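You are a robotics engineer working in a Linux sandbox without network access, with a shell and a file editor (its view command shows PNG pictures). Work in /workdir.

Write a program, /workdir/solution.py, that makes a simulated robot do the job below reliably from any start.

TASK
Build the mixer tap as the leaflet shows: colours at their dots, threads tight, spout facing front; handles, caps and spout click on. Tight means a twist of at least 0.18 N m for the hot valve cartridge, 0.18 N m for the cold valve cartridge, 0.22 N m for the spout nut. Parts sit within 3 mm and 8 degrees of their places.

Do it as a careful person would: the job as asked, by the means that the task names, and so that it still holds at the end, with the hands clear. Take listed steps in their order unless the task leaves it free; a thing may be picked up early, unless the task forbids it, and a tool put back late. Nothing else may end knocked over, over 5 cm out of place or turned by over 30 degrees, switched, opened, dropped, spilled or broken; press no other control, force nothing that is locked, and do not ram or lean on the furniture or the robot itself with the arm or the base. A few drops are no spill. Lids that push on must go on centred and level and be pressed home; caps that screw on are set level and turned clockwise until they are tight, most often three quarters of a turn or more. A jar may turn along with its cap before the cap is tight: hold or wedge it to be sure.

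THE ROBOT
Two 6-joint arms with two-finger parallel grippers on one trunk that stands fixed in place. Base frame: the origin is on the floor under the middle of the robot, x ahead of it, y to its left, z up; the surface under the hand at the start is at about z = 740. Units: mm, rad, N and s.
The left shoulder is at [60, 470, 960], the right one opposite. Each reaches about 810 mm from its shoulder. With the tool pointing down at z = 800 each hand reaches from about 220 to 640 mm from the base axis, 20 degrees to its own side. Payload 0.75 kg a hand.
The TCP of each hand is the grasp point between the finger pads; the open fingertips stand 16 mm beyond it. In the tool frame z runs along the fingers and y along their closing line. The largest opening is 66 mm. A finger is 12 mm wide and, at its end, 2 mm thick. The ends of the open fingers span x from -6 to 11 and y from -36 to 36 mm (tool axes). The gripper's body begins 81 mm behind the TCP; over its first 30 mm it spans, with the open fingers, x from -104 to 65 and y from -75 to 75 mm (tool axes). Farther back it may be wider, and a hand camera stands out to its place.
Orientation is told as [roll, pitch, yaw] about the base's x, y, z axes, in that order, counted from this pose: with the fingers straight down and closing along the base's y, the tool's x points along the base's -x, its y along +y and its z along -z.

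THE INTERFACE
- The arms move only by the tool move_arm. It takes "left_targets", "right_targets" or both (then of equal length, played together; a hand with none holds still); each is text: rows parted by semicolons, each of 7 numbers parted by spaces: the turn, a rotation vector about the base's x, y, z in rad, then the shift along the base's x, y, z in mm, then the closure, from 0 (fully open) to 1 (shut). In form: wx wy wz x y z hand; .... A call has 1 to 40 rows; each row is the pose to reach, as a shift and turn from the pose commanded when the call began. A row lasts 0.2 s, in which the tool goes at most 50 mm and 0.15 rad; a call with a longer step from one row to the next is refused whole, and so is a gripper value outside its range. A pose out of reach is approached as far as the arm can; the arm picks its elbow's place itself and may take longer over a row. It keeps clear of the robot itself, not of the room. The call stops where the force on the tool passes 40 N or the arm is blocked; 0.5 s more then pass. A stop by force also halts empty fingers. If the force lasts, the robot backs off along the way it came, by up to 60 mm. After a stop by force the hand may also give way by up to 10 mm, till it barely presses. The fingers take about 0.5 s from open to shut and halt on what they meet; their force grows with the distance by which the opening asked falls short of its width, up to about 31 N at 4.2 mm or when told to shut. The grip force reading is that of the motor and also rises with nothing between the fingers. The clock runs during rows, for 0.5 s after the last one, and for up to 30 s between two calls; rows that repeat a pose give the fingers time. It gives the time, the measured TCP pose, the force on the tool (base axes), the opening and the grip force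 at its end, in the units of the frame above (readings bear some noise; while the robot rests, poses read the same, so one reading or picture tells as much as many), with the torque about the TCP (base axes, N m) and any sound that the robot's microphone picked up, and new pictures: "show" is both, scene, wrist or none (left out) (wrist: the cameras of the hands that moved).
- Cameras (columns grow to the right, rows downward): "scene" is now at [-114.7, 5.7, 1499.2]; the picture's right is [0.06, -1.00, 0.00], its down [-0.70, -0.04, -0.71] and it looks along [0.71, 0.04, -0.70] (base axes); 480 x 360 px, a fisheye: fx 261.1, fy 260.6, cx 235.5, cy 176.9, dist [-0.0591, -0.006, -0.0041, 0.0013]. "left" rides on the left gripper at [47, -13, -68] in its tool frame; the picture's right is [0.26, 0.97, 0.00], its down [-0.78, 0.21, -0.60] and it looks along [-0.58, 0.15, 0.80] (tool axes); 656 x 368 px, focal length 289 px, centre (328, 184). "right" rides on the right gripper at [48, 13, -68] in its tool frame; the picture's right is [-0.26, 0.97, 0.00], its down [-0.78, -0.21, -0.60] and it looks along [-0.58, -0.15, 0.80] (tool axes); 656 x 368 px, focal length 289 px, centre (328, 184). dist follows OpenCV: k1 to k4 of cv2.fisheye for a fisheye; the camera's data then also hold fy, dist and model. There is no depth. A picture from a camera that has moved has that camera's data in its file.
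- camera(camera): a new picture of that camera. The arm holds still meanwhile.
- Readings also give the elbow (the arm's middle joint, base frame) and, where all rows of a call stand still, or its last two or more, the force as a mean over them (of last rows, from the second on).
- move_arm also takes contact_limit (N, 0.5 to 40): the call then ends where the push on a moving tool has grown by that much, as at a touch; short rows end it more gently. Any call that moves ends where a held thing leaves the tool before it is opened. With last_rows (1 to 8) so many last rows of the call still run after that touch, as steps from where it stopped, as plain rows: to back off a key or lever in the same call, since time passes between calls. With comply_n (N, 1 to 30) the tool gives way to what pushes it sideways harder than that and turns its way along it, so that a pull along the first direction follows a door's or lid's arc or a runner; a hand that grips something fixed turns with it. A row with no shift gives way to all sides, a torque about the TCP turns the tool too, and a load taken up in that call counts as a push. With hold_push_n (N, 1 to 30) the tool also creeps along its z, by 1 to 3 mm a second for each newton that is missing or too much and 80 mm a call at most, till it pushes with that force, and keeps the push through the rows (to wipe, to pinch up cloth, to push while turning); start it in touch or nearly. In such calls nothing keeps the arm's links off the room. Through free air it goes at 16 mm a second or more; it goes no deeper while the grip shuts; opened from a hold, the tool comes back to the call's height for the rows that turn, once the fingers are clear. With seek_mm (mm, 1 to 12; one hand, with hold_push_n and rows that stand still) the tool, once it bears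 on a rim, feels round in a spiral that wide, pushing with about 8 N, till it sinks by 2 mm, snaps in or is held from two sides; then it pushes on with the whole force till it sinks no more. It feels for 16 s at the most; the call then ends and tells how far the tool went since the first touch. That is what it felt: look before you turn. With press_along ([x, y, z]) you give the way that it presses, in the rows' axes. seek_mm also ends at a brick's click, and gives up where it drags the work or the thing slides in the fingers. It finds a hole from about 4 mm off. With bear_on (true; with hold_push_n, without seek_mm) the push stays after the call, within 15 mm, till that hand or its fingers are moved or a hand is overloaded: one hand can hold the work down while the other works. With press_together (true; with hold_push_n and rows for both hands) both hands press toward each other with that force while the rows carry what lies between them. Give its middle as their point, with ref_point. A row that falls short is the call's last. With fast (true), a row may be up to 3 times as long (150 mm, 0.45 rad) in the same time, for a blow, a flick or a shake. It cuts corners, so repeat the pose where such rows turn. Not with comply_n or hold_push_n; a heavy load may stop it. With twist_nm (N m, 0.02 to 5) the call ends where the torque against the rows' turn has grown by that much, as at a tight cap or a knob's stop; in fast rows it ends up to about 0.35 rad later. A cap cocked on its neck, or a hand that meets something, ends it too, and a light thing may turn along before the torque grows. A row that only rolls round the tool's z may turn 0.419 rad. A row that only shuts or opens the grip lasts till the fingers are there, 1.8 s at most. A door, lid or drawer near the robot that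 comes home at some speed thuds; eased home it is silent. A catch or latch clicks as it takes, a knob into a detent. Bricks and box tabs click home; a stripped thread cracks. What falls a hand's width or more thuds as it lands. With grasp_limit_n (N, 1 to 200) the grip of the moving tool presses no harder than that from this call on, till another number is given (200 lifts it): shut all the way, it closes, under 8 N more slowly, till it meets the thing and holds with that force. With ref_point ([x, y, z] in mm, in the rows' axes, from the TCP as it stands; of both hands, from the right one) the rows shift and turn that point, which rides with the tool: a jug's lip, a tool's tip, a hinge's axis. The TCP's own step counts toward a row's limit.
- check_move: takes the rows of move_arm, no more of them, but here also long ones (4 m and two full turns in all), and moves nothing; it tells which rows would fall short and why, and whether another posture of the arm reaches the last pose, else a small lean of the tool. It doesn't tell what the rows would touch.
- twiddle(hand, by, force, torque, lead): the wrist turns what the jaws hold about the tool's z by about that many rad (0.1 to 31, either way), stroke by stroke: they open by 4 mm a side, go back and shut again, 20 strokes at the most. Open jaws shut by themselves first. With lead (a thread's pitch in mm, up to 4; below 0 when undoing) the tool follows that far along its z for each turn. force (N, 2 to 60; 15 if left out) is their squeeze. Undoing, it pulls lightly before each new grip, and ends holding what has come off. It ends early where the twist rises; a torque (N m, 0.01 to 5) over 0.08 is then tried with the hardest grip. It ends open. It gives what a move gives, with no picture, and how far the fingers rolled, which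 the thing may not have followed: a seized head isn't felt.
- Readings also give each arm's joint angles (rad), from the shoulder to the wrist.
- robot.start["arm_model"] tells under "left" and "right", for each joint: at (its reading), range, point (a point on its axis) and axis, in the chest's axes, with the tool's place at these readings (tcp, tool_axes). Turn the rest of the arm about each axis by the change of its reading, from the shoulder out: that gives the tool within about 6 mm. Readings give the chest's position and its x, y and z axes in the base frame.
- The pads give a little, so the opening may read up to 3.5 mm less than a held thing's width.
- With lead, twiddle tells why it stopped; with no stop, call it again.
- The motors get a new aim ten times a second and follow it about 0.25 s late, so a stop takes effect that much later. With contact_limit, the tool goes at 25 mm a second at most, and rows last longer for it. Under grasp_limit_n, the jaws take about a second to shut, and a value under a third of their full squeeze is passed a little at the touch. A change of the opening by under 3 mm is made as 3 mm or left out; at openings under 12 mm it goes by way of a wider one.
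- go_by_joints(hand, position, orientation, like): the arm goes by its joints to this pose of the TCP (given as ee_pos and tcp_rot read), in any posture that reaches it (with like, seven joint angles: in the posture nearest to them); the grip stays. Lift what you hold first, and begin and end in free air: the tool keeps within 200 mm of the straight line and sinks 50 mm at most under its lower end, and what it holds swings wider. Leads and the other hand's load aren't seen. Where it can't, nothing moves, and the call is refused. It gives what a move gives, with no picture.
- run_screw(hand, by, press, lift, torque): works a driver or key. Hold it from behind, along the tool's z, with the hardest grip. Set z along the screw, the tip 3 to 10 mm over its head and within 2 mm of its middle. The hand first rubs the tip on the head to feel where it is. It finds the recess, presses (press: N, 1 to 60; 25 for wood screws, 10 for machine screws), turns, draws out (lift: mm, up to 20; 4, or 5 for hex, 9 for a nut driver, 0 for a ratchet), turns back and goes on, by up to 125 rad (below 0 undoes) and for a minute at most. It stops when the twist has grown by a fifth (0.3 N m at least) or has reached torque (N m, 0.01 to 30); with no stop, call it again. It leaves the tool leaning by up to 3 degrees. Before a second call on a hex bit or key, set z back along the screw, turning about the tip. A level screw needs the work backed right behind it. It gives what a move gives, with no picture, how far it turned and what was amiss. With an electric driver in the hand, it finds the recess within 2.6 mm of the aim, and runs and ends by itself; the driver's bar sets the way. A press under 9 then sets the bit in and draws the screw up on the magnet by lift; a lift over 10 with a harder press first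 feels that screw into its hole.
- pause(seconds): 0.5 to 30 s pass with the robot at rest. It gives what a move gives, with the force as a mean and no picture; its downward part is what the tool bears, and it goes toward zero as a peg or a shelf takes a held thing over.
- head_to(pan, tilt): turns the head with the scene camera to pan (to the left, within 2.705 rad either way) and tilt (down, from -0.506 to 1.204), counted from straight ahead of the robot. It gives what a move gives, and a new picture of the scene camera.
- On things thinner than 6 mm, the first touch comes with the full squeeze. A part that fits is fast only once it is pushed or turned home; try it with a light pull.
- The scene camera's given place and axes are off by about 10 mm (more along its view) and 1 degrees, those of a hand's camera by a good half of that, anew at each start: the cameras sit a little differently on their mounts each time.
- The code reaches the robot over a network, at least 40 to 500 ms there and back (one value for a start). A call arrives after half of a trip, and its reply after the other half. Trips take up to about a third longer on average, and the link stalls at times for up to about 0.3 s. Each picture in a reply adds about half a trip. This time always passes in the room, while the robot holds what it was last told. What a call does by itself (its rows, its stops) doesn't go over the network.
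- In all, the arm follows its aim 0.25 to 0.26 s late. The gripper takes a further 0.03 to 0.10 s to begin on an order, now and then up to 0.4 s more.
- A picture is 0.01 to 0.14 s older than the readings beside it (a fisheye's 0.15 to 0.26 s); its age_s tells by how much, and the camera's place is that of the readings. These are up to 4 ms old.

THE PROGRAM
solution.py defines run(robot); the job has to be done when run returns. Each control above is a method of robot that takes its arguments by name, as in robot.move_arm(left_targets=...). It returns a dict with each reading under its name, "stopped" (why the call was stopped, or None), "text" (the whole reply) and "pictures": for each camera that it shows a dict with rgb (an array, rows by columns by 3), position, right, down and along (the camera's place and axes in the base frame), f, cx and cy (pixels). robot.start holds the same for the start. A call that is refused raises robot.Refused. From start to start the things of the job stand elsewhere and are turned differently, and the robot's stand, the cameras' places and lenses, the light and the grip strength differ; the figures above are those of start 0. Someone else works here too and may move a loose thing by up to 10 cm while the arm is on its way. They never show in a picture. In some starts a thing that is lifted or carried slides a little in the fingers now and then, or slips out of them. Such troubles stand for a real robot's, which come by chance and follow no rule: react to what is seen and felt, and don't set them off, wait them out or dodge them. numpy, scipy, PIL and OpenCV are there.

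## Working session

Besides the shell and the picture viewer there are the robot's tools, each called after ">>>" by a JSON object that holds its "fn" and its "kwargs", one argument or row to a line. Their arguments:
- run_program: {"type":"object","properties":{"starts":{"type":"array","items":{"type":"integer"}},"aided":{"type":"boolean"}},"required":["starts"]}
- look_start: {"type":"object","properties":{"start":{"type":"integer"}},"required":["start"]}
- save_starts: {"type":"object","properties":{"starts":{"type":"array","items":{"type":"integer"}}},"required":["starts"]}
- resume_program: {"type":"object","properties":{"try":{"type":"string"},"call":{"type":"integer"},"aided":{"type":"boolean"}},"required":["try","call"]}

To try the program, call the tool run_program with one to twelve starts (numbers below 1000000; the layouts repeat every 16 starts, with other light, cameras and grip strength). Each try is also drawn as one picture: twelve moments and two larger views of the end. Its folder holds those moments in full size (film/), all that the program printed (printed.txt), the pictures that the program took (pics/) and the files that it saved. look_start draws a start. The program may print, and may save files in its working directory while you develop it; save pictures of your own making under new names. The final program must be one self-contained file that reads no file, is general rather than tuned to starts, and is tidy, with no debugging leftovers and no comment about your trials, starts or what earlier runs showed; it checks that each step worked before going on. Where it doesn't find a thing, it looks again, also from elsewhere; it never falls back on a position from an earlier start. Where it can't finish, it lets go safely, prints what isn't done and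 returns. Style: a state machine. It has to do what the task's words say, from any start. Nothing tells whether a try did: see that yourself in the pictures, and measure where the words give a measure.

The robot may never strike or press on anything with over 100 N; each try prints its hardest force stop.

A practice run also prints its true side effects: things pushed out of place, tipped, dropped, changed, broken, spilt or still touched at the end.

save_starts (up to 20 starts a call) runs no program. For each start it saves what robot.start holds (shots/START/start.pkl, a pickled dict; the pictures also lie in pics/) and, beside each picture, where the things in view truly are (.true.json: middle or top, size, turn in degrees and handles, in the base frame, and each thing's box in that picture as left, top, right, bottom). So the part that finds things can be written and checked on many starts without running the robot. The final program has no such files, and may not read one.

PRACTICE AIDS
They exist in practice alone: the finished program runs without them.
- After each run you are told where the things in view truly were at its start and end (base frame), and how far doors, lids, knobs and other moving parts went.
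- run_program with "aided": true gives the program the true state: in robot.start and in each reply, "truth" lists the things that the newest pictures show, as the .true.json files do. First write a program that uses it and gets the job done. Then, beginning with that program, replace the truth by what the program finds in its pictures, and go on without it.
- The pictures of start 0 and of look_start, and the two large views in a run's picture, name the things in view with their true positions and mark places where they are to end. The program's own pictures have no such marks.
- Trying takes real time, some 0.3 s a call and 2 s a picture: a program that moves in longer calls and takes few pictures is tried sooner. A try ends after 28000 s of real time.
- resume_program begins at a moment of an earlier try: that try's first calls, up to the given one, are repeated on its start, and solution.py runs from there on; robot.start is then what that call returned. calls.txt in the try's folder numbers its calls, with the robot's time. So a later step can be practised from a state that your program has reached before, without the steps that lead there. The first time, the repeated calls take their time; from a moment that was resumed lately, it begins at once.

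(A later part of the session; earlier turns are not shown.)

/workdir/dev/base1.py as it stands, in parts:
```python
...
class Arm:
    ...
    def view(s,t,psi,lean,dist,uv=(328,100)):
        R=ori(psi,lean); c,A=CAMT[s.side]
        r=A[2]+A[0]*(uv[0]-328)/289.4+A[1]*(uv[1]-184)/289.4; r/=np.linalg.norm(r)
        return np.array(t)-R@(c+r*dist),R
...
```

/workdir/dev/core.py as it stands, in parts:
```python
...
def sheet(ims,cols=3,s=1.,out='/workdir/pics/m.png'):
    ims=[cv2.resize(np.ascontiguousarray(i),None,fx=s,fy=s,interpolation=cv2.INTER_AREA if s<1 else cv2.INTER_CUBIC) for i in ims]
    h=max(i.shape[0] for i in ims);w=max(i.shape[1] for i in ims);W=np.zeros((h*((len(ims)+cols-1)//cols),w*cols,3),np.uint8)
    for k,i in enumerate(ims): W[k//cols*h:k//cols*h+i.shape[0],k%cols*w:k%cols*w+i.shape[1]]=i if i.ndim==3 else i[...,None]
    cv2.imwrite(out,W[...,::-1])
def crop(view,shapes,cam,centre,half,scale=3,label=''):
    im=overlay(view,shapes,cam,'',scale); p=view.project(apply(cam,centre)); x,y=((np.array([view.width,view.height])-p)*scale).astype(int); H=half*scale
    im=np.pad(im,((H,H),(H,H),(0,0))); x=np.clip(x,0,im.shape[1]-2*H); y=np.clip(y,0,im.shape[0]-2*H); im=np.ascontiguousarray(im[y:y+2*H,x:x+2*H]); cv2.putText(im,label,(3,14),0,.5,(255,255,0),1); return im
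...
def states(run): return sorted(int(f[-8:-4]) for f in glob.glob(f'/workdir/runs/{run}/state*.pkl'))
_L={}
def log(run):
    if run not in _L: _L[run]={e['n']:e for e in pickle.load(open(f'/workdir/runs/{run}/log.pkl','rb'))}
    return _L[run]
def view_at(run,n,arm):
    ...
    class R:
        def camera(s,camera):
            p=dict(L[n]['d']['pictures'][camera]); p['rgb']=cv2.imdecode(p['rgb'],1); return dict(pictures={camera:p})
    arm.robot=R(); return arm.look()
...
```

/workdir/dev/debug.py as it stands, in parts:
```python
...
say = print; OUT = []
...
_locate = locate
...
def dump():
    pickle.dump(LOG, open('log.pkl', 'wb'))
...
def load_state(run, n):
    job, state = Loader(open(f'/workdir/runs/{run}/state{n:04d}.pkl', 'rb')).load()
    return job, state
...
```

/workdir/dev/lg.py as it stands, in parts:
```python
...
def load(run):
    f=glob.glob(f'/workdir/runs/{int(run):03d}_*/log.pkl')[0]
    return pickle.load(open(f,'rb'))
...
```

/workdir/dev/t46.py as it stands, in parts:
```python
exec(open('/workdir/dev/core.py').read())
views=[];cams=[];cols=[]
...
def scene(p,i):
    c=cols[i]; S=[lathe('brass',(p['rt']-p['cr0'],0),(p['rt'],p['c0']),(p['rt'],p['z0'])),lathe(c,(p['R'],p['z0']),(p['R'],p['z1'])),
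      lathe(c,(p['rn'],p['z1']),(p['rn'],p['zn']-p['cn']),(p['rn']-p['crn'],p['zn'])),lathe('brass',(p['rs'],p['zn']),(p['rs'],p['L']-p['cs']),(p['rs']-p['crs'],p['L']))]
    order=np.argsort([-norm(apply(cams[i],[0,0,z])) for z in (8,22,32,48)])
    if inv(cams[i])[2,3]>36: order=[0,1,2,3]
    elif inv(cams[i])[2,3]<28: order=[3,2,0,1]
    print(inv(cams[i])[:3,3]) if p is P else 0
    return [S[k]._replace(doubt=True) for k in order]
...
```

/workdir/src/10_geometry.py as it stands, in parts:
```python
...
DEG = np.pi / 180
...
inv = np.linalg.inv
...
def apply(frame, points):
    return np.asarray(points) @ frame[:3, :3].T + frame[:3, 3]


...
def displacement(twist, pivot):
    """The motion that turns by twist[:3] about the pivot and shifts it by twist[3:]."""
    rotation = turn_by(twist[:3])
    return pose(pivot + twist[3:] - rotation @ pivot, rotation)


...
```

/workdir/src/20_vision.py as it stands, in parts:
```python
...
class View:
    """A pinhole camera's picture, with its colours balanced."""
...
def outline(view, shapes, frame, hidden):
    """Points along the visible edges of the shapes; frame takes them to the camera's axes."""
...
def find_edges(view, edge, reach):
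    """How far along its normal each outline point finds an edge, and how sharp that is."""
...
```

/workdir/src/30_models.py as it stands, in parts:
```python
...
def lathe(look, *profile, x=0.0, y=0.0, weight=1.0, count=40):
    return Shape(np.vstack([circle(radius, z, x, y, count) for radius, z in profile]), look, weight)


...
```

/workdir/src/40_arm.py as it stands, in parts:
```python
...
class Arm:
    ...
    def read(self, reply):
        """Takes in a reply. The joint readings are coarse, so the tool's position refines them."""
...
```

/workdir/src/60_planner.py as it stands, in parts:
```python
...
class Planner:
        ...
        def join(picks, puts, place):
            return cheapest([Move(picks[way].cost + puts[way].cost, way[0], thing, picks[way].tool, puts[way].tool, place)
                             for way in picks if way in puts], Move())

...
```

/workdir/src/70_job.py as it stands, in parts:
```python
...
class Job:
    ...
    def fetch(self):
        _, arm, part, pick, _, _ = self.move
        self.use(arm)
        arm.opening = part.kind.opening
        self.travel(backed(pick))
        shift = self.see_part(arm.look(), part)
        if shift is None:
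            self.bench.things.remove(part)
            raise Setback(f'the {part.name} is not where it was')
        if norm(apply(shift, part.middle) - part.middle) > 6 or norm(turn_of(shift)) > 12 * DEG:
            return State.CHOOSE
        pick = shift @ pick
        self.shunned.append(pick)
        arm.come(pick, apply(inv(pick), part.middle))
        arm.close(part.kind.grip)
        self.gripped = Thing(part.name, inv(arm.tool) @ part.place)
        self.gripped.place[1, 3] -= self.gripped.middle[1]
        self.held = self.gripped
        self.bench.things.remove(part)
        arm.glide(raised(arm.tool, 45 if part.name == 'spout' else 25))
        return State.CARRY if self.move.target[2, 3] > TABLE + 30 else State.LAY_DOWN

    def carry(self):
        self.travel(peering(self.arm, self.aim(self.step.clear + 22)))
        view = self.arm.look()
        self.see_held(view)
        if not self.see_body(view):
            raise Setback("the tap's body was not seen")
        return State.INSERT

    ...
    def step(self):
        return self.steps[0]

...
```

View /workdir/pics/m.png

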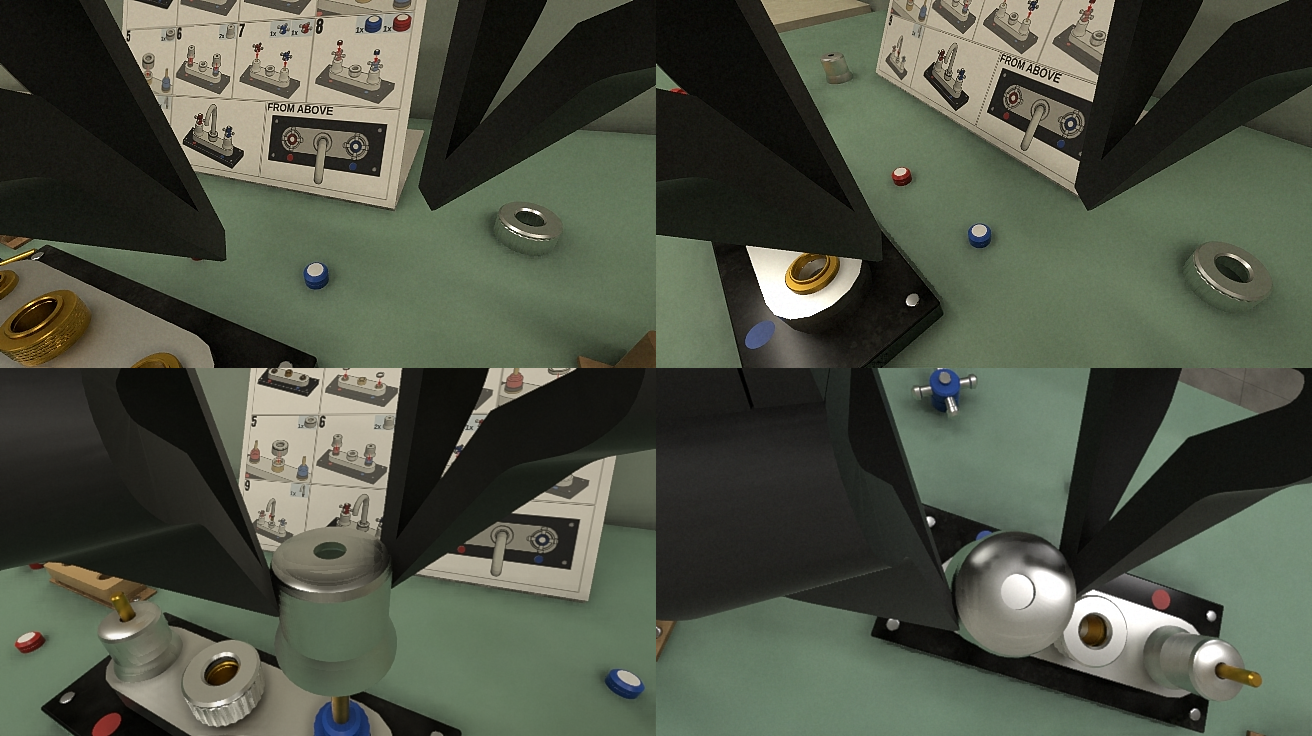

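```bash
cd /workdir/dev; cat t46.py | head -30; cat > harvest.py <<'E'
exec(open('/workdir/dev/core.py').read())
class Replay:
    class Refused(Exception): pass
    def __init__(s,run,n): s.L=log(run); s.n=n
    def __getattr__(s,name):
        def call(**kw):
            s.n+=1; e=s.L[s.n]; assert e['name']==name,(e['name'],name); d=dict(e['d'])
            d['pictures']={c:{**p,'rgb':cv2.imdecode(p['rgb'],1)} for c,p in d['pictures'].items()}; return d
        return call
out=[]; cur={}
def locate(view,shapes,frame,pivot,cov,*a,**k):
    m=_locate(view,shapes,frame,pivot,cov,*a,**k); f=sys._getframe(1); f=f.f_back if f.f_code.co_name=='sight' else f
    if f.f_code.co_name in('see_part','see_held','inspect'):
        part=f.f_locals['part']; ctx=f.f_code.co_name
        out.append(dict(run=cur['run'],n=cur['r'].n,name=part.name,ctx=ctx,share=m.share,rgb=view.rgb.clip(0,255).astype(np.uint8),hidden=np.packbits(view.hidden),focal=view.focal,centre=view.centre,
            prior=frame@part.place,fit=frame@displacement(m.twist,pivot)@part.place,frame=frame,width=cur['job'].arm.width,y=cur['job'].step.y))
    return m
print=lambda *a,**k:None
for run in sys.argv[2:]:
    for n in states(run):
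        job,st=load_state(run,n)
        if st not in('fetch','carry','insert','inspect'): continue
        r=Replay(run,n); job.robot=r; cur.update(run=run,r=r,job=job)
        for a in job.arms: a.robot=r
        try: getattr(job,st)()
        except Exception as e:
            if not isinstance(e,Setback): say(run,n,st,repr(e)[:80])
    _L.clear()
pickle.dump(out,open(f'/workdir/dev/{sys.argv[1]}.pkl','wb'))
from collections import Counter
say(sorted(Counter((s['name'].split()[-1],s['ctx']) for s in out).items()))
E
time python3 harvest.py sam35 035_start0 035_start1 035_start2 035_start4 035_start13 035_start7; ls -la sam35.pkl; ls ../runs | grep -n "03[0-4]" | tr '\n' ' '; du -sh ../runs; df -h /workdir | tail -1
```

```text
exec(open('/workdir/dev/core.py').read())
views=[];cams=[];cols=[]
import copy
for run in sorted(glob.glob('/workdir/runs/032_*')):
    run=run.split('/')[-1]; L=log(run)
    for s in states(run):
        job,st=load_state(run,s)
        if st=='carry' and 'cartr' in job.held.name:
            arm=job.arm; held=job.held
            for k in ([k for k in L if k>s and L[k]['name']=='camera'][0],):
                v=view_at(run,k,arm); views.append(v); cams.append(arm.eye@held.place); cols.append(held.name.split()[0]); print(run,k,hl(job.move.put))
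P=dict(rt=8.5,c0=1.2,cr0=1.2,z0=15.6,z1=28.3,R=13.25,rn=8.65,zn=35.5,cn=1.8,crn=1.8,rs=3.5,L=61.3,cs=.8,crs=.8)
def scene(p,i):
    c=cols[i]; S=[lathe('brass',(p['rt']-p['cr0'],0),(p['rt'],p['c0']),(p['rt'],p['z0'])),lathe(c,(p['R'],p['z0']),(p['R'],p['z1'])),
      lathe(c,(p['rn'],p['z1']),(p['rn'],p['zn']-p['cn']),(p['rn']-p['crn'],p['zn'])),lathe('brass',(p['rs'],p['zn']),(p['rs'],p['L']-p['cs']),(p['rs']-p['crs'],p['L']))]
    order=np.argsort([-norm(apply(cams[i],[0,0,z])) for z in (8,22,32,48)])
    if inv(cams[i])[2,3]>36: order=[0,1,2,3]
    elif inv(cams[i])[2,3]<28: order=[3,2,0,1]
    print(inv(cams[i])[:3,3]) if p is P else 0
    return [S[k]._replace(doubt=True) for k in order]
[scene(P,i) for i in range(len(views))]
par,c2=bundle(P,list(P),views,cams,scene,[14,12,10,8,6,5,4,3,3,2,2,2,2],cam_sd=(4,3),sd=dict(L=.2,R=.1,c0=.5,cr0=.5,cn=.7,crn=.7,cs=.4,crs=.4),pivot=[0,0,23])
for c,d,i in zip(cams,c2,range(99)):
    t=twist_of(inv(c)@d,np.array([0,0,23.])); f=apply(inv(c)@d,[0,0,0]); print('rot',t[:3]/DEG,'mid',t[3:],'foot',f)
sheet([crop(v,scene(par,i),c2[i],[0,0,30],115,2,str(i)) for i,v in enumerate(views)],4,.8)
[(('cartridge', 'inspect'), 20), (('cartridge', 'see_held'), 20), (('cartridge', 'see_part'), 16), (('nut', 'inspect'), 7), (('nut', 'see_held'), 8), (('nut', 'see_part'), 5), (('ring', 'inspect'), 5), (('ring', 'see_held'), 10), (('ring', 'see_part'), 5), (('seal', 'inspect'), 11), (('seal', 'see_held'), 22), (('seal', 'see_part'), 13), (('shroud', 'inspect'), 4), (('shroud', 'see_held'), 20), (('shroud', 'see_part'), 7)]
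-rw-r--r-- 1 agent agent 130641571 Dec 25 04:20 sam35.pkl
50:030_start0 51:030_start13 52:031_start0 53:031_start13 54:031_start4 55:032_start0 56:032_start1 57:032_start13 58:032_start4 59:033_start0 60:033_start1 61:034_start0 1.9G	../runs
/dev/vda        252G  3.4G   78G   5% /
real	0m39.012s
user	0m37.309s
sys	0m0.745s
```

```bash
cd /workdir/dev; cat >> core.py <<'E'
def samples(name,*files):
    S=[s for f in files for s in pickle.load(open(f'/workdir/dev/{f}.pkl','rb')) if name in s['name']]
    for s in S:
        v=s['view']=View(s['rgb'],s['focal'],s['centre']); v.hidden=np.unpackbits(s['hidden']).reshape(v.height,v.width)>0
    return S
def bundle2(par,S,cams,scene,reaches,sd={},pivot=(0,0,10),fixed=()):
    par=dict(par);p0=dict(par);free=[f for f in par if f not in fixed];n=len(free);tw=np.zeros((len(S),6));piv=np.array(pivot,float)
    SD=dict(see_part=[.2,.2,8,2,2,.4],see_held=[1.5,1.5,8,1,1,1],inspect=[.3,.3,8,.5,.5,.4])
    for reach in reaches:
        N=n+6*len(S);Hs=np.zeros((N,N));g=np.zeros(N);stats=[]
        for i,s in enumerate(S):
            v=s['view'];cam=cams[i]@displacement(tw[i],piv);sh_=scene(par,s,cam);e=outline(v,sh_,cam,v.hidden)
            if e is None: stats.append(0);continue
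            off,sh=find_edges(v,e,reach);P=np.vstack([x.points for x in sh_]);idx=cKDTree(P).query(e.points)[1]
            seen=apply(cam,e.points);pull=(np.c_[e.normals,-(e.normals*seen[:,:2]).sum(1)/seen[:,2]]*v.focal/seen[:,2:])@cam[:3,:3]
            J=np.zeros((len(off),N))
            for k,f in enumerate(free): J[:,k]=((np.vstack([x.points for x in scene({**par,f:par[f]+.01},s,cam)])-P)[idx]*pull).sum(1)/.01
            J[:,n+6*i:n+6*i+6]=np.c_[np.cross(e.points-piv,pull),pull]
            w=e.weights*np.clip((sh-2)/5,0,1)/(1+(off/(.4*reach))**2)**2/.64;Hs+=J.T*w@J;g+=J.T@(w*off);stats.append(np.average((abs(off)<1.2)&(sh>3),weights=e.weights))
        pr=np.r_[[1/sd.get(f,3)**2 for f in free],np.concatenate([1/(np.array(SD[s['ctx']])*[DEG,DEG,DEG,1,1,1])**2 for s in S])]
        x=np.r_[[(par[f]-p0[f])*(f in sd) for f in free],tw.ravel()];st=np.linalg.solve(Hs+np.diag(pr),g-pr*x)
        for k,f in enumerate(free): par[f]+=st[k]
        tw+=st[n:].reshape(-1,6)
    C=np.sqrt(np.diag(inv(Hs+np.diag(pr))));say(' '.join(f'{f}={par[f]:.2f}({C[k]:.2f})' for k,f in enumerate(free)));say('share',np.array(stats));
    return par,[c@displacement(t,piv) for c,t in zip(cams,tw)],tw
def zoom(s,shapes,cam,centre,mm,px=260,label=''):
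    v=s['view']; half=int(mm*v.focal/apply(cam,centre)[2]); k=max(2,int(np.ceil(px/2/half)))
    return cv2.resize(crop(v,shapes,cam,centre,half,k,''),(px,px),interpolation=cv2.INTER_AREA)
E
cat > t53.py <<'E'
exec(open('/workdir/dev/core.py').read())
S=samples('shroud','sam35'); S=[s for s in S if s['share']>.5]
pick=[s for s in S if s['ctx']=='see_part'][:5]+[s for s in S if s['ctx']=='see_held'][::4][:5]
N=samples('nut','sam35'); pn=[s for s in N if s['ctx']=='see_part'][:2]+[s for s in N if s['ctx']=='see_held'][::3][:3]
sheet([zoom(s,[],s['prior'],[0,0,20],32) for s in pick]+[zoom(s,[],s['prior'],[0,0,10],32) for s in pn],5)
E
python3 t53.py
```

```text
(no output)
```

View /workdir/pics/m.png

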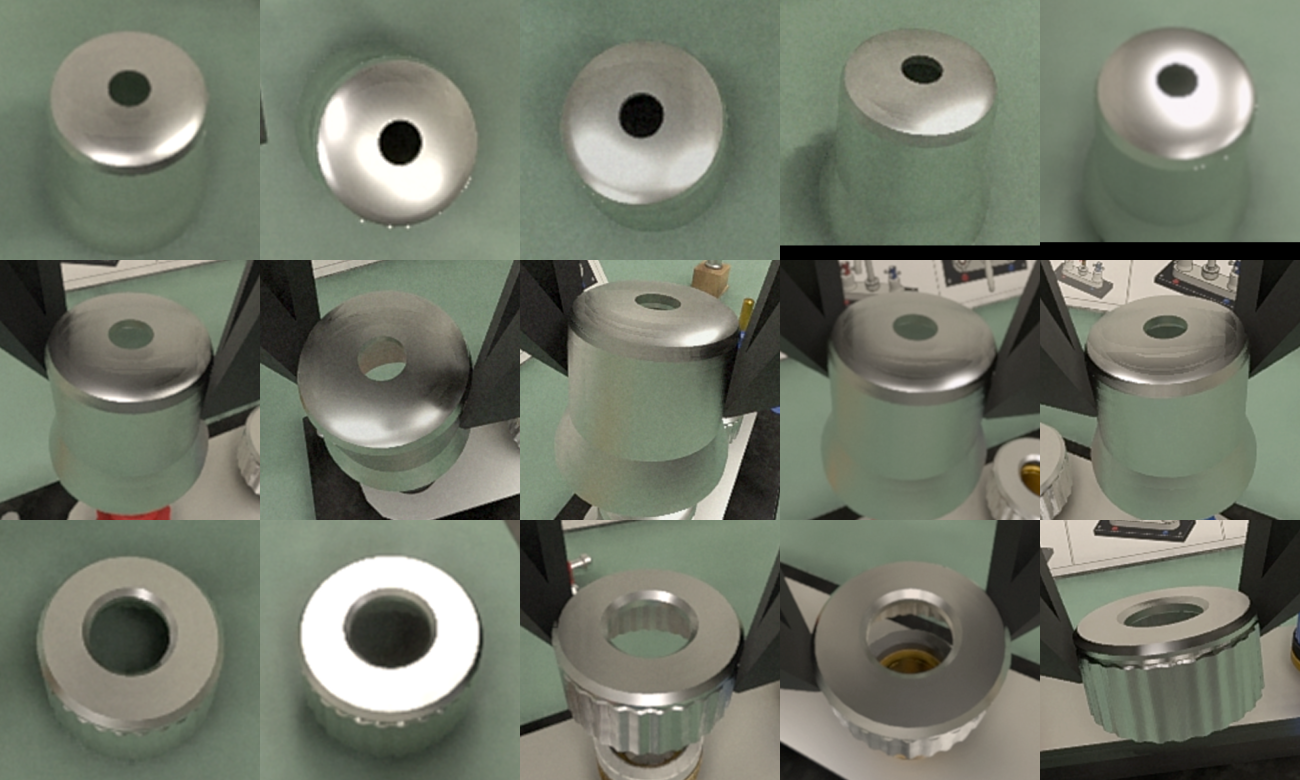

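```bash
cd /workdir/dev; cat > t54.py <<'E'
exec(open('/workdir/dev/core.py').read())
S=[s for s in samples('shroud','sam35') if s['share']>.6]
S=[s for i,s in enumerate(S) if s['ctx']!='see_held' or i%2]
def scene(p,s,cam):
    X=[lathe('chrome',(p['Rs'],0),(p['Rs'],p['z1']),(p['Rc'],p['zs']),weight=.4),lathe('chrome',(p['Rc'],p['zs']),(p['Rc'],p['zc']),(p['Rt'],p['zt']),weight=.6),lathe('steel',(p['Rt'],p['zt'])),lathe('hole',(p['Rh'],p['zh']))]
    if s['ctx']=='inspect': X.append(lathe('brass',(3.86,38),(3.86,58),weight=0))
    return [x._replace(doubt=s['ctx']!='see_part') for x in X]
P=dict(Rs=22,z1=2,Rc=18.6,zs=13,zc=35.5,Rt=17.2,zt=37.3,Rh=4.75,zh=38)
cams=[s['fit'] if s['ctx']=='see_part' else s['prior'] for s in S]
par,c2,tw=bundle2(P,S,cams,scene,[8,6,5,4,3,3,2,2,2,2],sd=dict(zs=1,z1=1.5),pivot=[0,0,26])
for s,t in zip(S,tw): print(s['ctx'][-4:],(t[:2]/DEG).round(1),t[3:].round(1),end=' | ')
ims=[zoom(s,scene(par,s,c),c,[0,0,20],32) for s,c in zip(S,c2)]
print()
S=[s for s in samples('nut','sam35') if s['share']>.6]
def scene(p,s,cam):
    X=[lathe('chrome',(p['Rs'],0),(p['Rs'],p['zc']),(p['Rt'],p['zt']),weight=.5),lathe('steel',(p['Rt'],p['zt'])),lathe('chrome',(p['Ri'],p['zt']),weight=.5),lathe('hole',(p['Rh'],p['zh']))]
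    return [x._replace(doubt=s['ctx']!='see_part') for x in X]
P=dict(Rs=22,zc=18.7,Rt=20.55,zt=20.2,Ri=11,Rh=9.64,zh=18.8)
cams=[s['fit'] if s['ctx']=='see_part' else s['prior'] for s in S]
par,c2,tw=bundle2(P,S,cams,scene,[8,6,5,4,3,3,2,2,2,2],pivot=[0,0,13])
for s,t in zip(S,tw): print(s['ctx'][-4:],(t[:2]/DEG).round(1),t[3:].round(1),end=' | ')
sheet(ims[:15:2]+ims[-2:]+[zoom(s,scene(par,s,c),c,[0,0,10],32) for s,c in zip(S,c2)][::2],5)
E
python3 t54.py
```

```text
Rs=21.91(0.06) z1=2.75(0.33) Rc=18.39(0.05) zs=13.11(0.48) zc=34.96(0.48) Rt=17.35(0.03) zt=37.41(0.11) Rh=4.81(0.02) zh=38.96(0.12)
share [0.84 1.   0.82 0.67 0.87 0.89 0.89 0.94 0.77 0.83 0.85 0.52 0.81 0.96 0.83 0.84 0.92 0.96 0.95]
part [-0. -0.] [-0.4  0.2 -0. ] | held [ 0.  -0.3] [-0.2 -0.  -0.9] | pect [-0.2  0. ] [-0.  -0.7  0.2] | part [0. 0.] [ 0.   0.2 -0. ] | held [0.1 0. ] [-0.2  0.2 -0.1] | pect [ 0.1 -0. ] [0.1 0.7 0.1] | part [0. 0.] [-0.1 -0.1 -0.3] | held [0. 0.] [ 0.3 -0.1 -0.7] | pect [-0.1  0.1] [ 0.7 -0.3  0.2] | part [-0.  0.] [-0.4  0.5 -0.2] | held [-0.5 -0.3] [-0.5  0.7 -0.2] | held [-1.2 -0.6] [-0.8  1.2  1.3] | part [ 0.1 -0.1] [ 0.1  0.5 -0.1] | held [-0.3  0.2] [0.3 1.  0.9] | pect [-0.2 -0.1] [-0.7  0.3  0.1] | part [-0. -0.] [-0.1  0.3 -0.4] | held [-0.5  0.5] [-0.2  0.6 -0.1] | held [-3.4 -0.1] [-0.   0.2 -0.4] | held [-3.3 -0. ] [ 0.1  0.1 -0.4] | 
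Rs=21.94(0.04) zc=19.04(0.15) Rt=20.50(0.03) zt=20.42(0.07) Ri=11.24(0.02) Rh=9.68(0.02) zh=18.78(0.07)
share [0.77 0.81 0.91 0.9  0.91 0.86 0.82 0.85 0.84 0.7  0.81 0.9  0.88 0.81 0.81 0.76 0.87 0.86 0.89 0.97]
part [0. 0.] [ 0.  -0.  -0.1] | part [-0.1  0. ] [0.1 0.2 0.2] | held [ 0.2 -0.1] [ 0.   0.1 -0.8] | held [ 0.3 -0.2] [ 0.1  0.1 -0.8] | pect [-0.1 -0. ] [-0.1  0.1  0. ] | pect [ 0. -0.] [-0.   0.2 -0. ] | part [-0. -0.] [-0.1 -0.   0.3] | held [ 0.1 -0. ] [-0.3 -0.1 -0.4] | held [-0.1  0.1] [-0.3 -0.1 -0.3] | pect [ 0.  -0.1] [-0.   0.1 -0.2] | part [0. 0.] [ 0. -0. -0.] | held [0.1 0. ] [ 0.3 -0.3  0.4] | held [ 0.3 -0. ] [ 0.3 -0.3  0.3] | pect [-0.  -0.1] [-0.  -0.1 -0. ] | pect [ 0.  -0.1] [-0.1 -0.  -0. ] | part [ 0.1 -0. ] [ 0.   0.1 -0.1] | held [ 0.7 -0.3] [ 0.4  0.5 -0.3] | held [ 0.8 -0.2] [ 0.4  0.4 -0.2] | pect [ 0.  -0.1] [-0.2  0.1  0. ] | pect [0. 0.] [-0.  -0.2 -0. ] | 
```

View /workdir/pics/m.png

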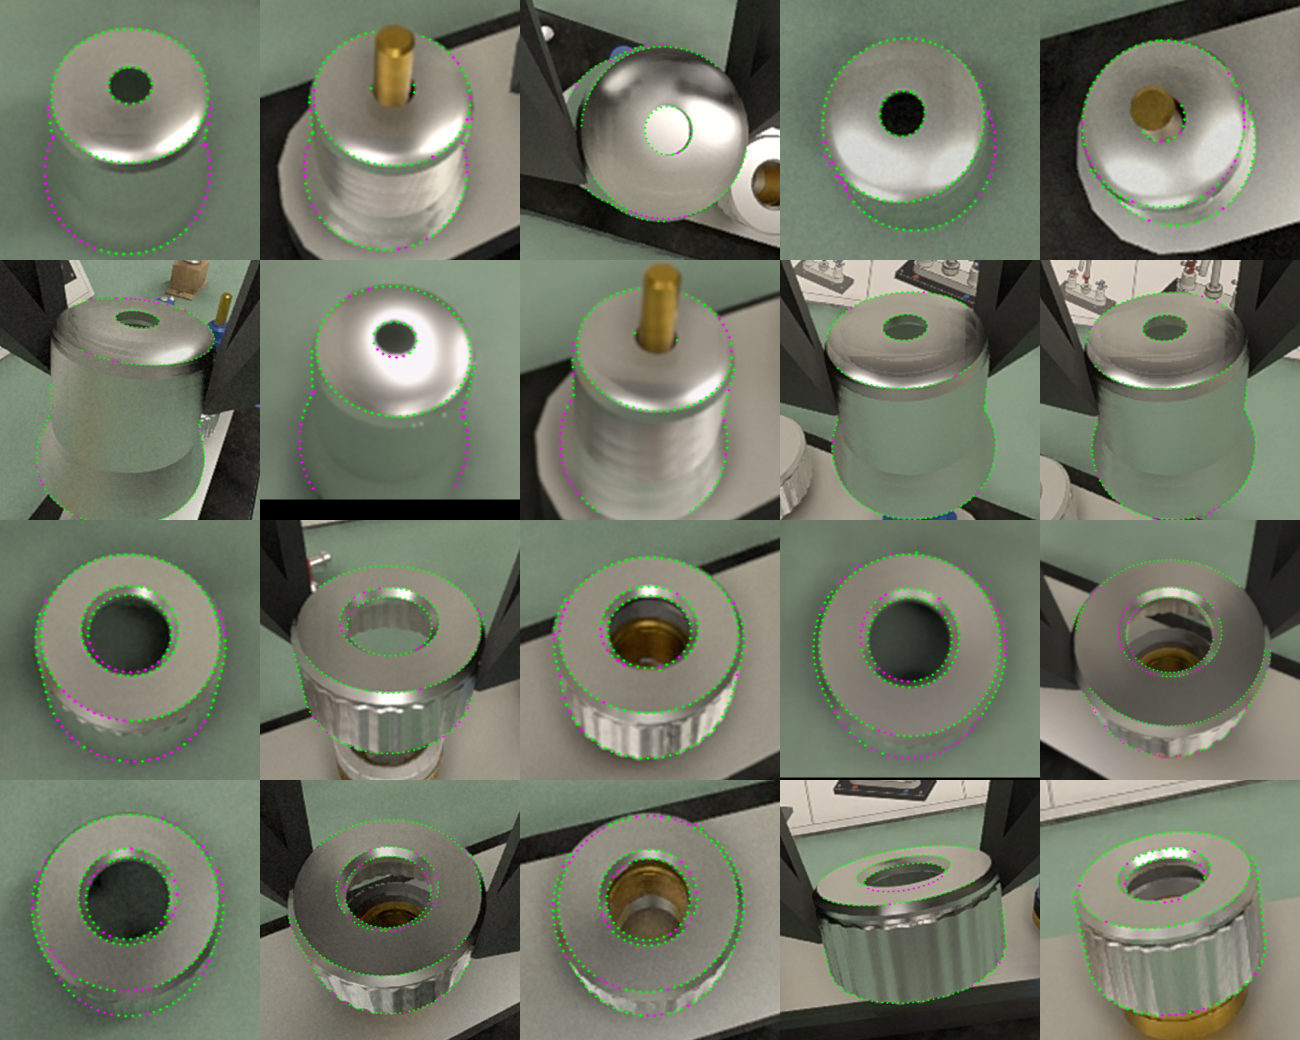

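```bash
cd /workdir/dev; cat > t55.py <<'E'
exec(open('/workdir/dev/core.py').read())
S=[s for s in samples('gland','sam35') if s['share']>.5]
def scene(p,s,cam):
    X=[lathe('light',(p['R'],0),(p['R'],p['z']),weight=.5),lathe('white',(p['Rt'],p['z'])),lathe('grey',(p['Ri'],p['z']))]
    return [x._replace(doubt=s['ctx']!='see_part') for x in X]
P=dict(R=16.9,z=5.75,Rt=16.75,Ri=12.44)
cams=[s['fit'] if s['ctx']=='see_part' else s['prior'] for s in S]
par,c2,tw=bundle2(P,S,cams,scene,[6,5,4,3,3,2,2,2,2],pivot=[0,0,4])
for s,t in zip(S,tw): print(s['ctx'][-4:],t[3:].round(1),end=' | ')
ims=[zoom(s,scene(par,s,c),c,[0,0,3],24) for s,c in zip(S,c2)]
S=[s for s in samples('seal','sam35') if s['share']>.5]; H=[s for s in S if s['ctx']=='see_held']; S=[s for s in S if s['ctx']!='see_held']
def scene(p,s,cam):
    X=[lathe('dark',(p['R']-.5,0),(p['R'],.5),(p['R'],p['z']-.5),(p['R']-.5,p['z'])),lathe('brass' if s['ctx']=='inspect' else 'light',(p['Ri'],p['z']),weight=.5)]
    return X
P=dict(R=14.8,z=6.46,Ri=12)
cams=[s['fit'] if s['ctx']=='see_part' else s['prior'] for s in S]
print()
par,c2,tw=bundle2(P,S,cams,scene,[6,5,4,3,3,2,2,2,2],pivot=[0,0,4])
for s,t in zip(S,tw): print(s['ctx'][-4:],t[3:].round(1),end=' | ')
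sheet(ims[:4]+ims[8:12]+ims[-2:]+[zoom(s,scene(par,s,c),c,[0,0,3],24) for s,c in zip(S,c2)][2:8]+[zoom(s,[],s['prior'],[0,0,3],28) for s in H[1::6]],5)
E
python3 t55.py
```

```text
R=16.91(0.11) z=5.63(0.33) Rt=16.80(0.05) Ri=12.38(0.04)
share [0.99 0.79 0.84 0.96 0.99 0.81 0.86 0.98 0.99 0.89 0.93 0.98 0.93 0.74 0.86 0.92 1.   0.92 0.92 0.95]
part [0.  0.  0.1] | held [-0.3 -0.   0. ] | held [-0.2  0.   0. ] | pect [ 0.3 -0.   0.1] | part [ 0.  -0.   0.1] | held [ 0.2  0.1 -0. ] | held [ 0.2  0.1 -0.1] | pect [ 0.2  0.4 -0.3] | part [ 0.   0.  -0.1] | held [ 1.  -0.3 -1.1] | held [ 1.  -0.3 -1.2] | pect [ 0.2 -0.2  0.2] | part [ 0.1 -0.  -0.1] | held [-0.7  0.2 -0.3] | held [-0.8  0.4 -0.6] | pect [-0.4  0.5  0.3] | part [ 0.  -0.  -0.1] | held [-0.  -0.2 -1.1] | held [ 0.  -0.1 -1.2] | pect [0.3 0.5 0.1] | 
R=14.75(0.03) z=6.70(0.11) Ri=11.62(0.04)
share [0.86 0.83 0.85 0.85 0.85 0.78 0.84 0.8  0.86 0.77 0.85 0.77 0.85 0.81 0.83 0.71 0.85 0.76 0.85 0.75 0.84 0.85 0.79]
part [-0.1  0.1 -0. ] | pect [-0.2 -0.  -0.1] | part [ 0.   0.  -0.1] | pect [-0.7  0.5  0.1] | part [-0.  -0.  -0.1] | pect [-0.   0.1 -0.3] | part [-0.  0.  0.] | pect [ 0.4  0.4 -0.5] | part [-0.1  0.  -0. ] | pect [ 0.2  0.1 -0. ] | part [ 0.  -0.2  0.1] | pect [-0.5 -0.1  0.1] | part [-0.1  0.1  0. ] | pect [-0.5  0.4  0.4] | part [ 0.  -0.  -0.3] | pect [-0.   0.2  0.2] | part [ 0.   0.  -0.1] | pect [-0.3 -0.2 -0.1] | part [ 0.  -0.  -0.2] | pect [-0.2  0.  -0. ] | part [-0.1  0.1  0. ] | part [-0.1  0.1  0.1] | pect [-0.1 -0.2  0.1] | 
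```

View /workdir/pics/m.png

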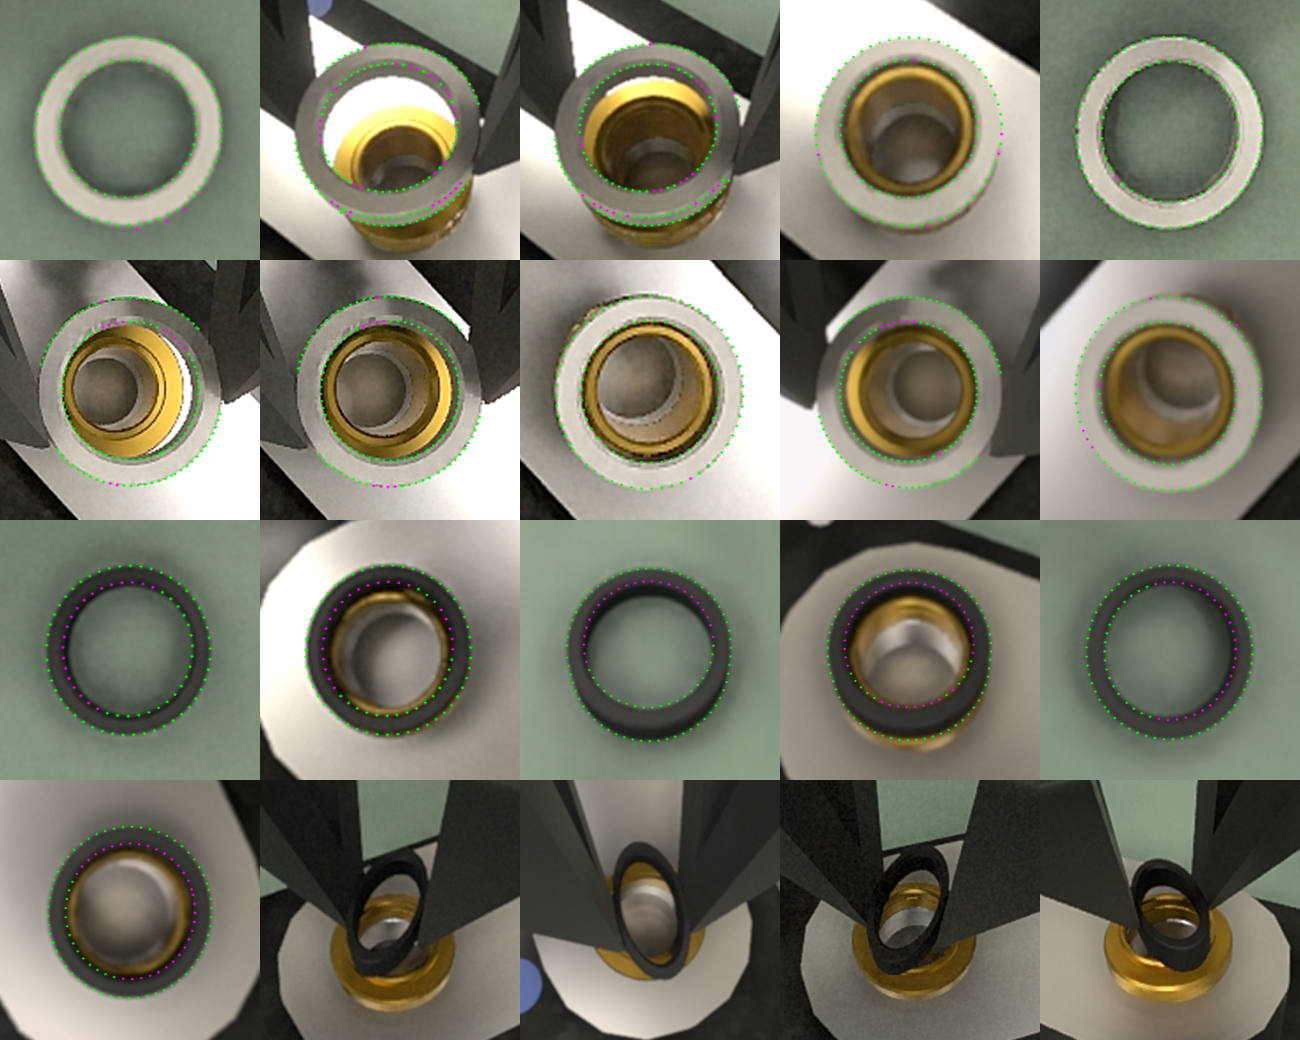

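```bash
cd /workdir/runs; grep -a "~~" 03*/out.txt | grep -av "snap\|turned the head\|^$" | sed 's/\[[0-9]*\]//' | cut -d: -f2- | cut -c1-150 | sort | uniq -c | sort -rn | head; grep -a -H "left the fingers\|was stopped\|thud\|not close" 0[23]*/out.txt | cut -c1-200; ls 035_start13 | grep -v "^o0\|^state"; cat 035_start13/printed.txt | tail -5 | cut -c1-300
```

```text
     57    ~~ taken
     34    ~~ left joints allow a turn about the tool's z of: [2.967, -2.967]
     20    ~~ right joints allow a turn about the tool's z of: [2.967, -3.142]
     16    ~~ left joints allow a turn about the tool's z of: [2.967, -3.142]
     14    ~~ right joints allow a turn about the tool's z of: [2.967, -2.967]
     14    ~~ left joints allow a turn about the tool's z of: [3.142, -2.793]
     12    ~~ left joints allow a turn about the tool's z of: [0.349, -5.585]
      4    ~~ right joints allow a turn about the tool's z of: [3.142, -2.967]
      3    ~~ left joints allow a turn about the tool's z of: [3.142, -2.967]
      2    ~~ left joints allow a turn about the tool's z of: [1.92, -3.142]
030_start0/out.txt:INSERT: the left arm was stopped: stopped in row 4 (left hand): the force on the tool passed its limit at 44 N (the readings are from after the stop); the commanded pose is now the 
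030_start0/out.txt:FINISH: the left arm was stopped: stopped in row 4 (left hand): the force on the tool passed its limit at 48 N (the readings are from after the stop); the commanded pose is now the 
030_start13/out.txt:CARRY: the right arm was stopped: stopped in row 6 (right hand): the held thing left the tool; the commanded pose is now the measured one
032_start1/out.txt:  [495] stroke z1.0 SCREW: the right fingers did not close well on the part
032_start13/out.txt:FETCH: the left arm was stopped: stopped in row 5 (left hand): the held thing left the tool; the commanded pose is now the measured one
032_start4/out.txt:  [276] stroke z-0.6 SCREW: the left fingers did not close well on the part
032_start4/out.txt:  [337] ~~ heard: thud, thud
032_start4/out.txt:  [343] stroke z0.9 SCREW: the left fingers did not close well on the part
calls.txt
film
film.png
log.pkl
out.txt
pics
printed.txt
solution.py
left ['shroud', 'red handle', 'blue handle', 'red cap', 'blue cap', 'spout'] clock 1768
real 958 cpu 40 calls 917
```

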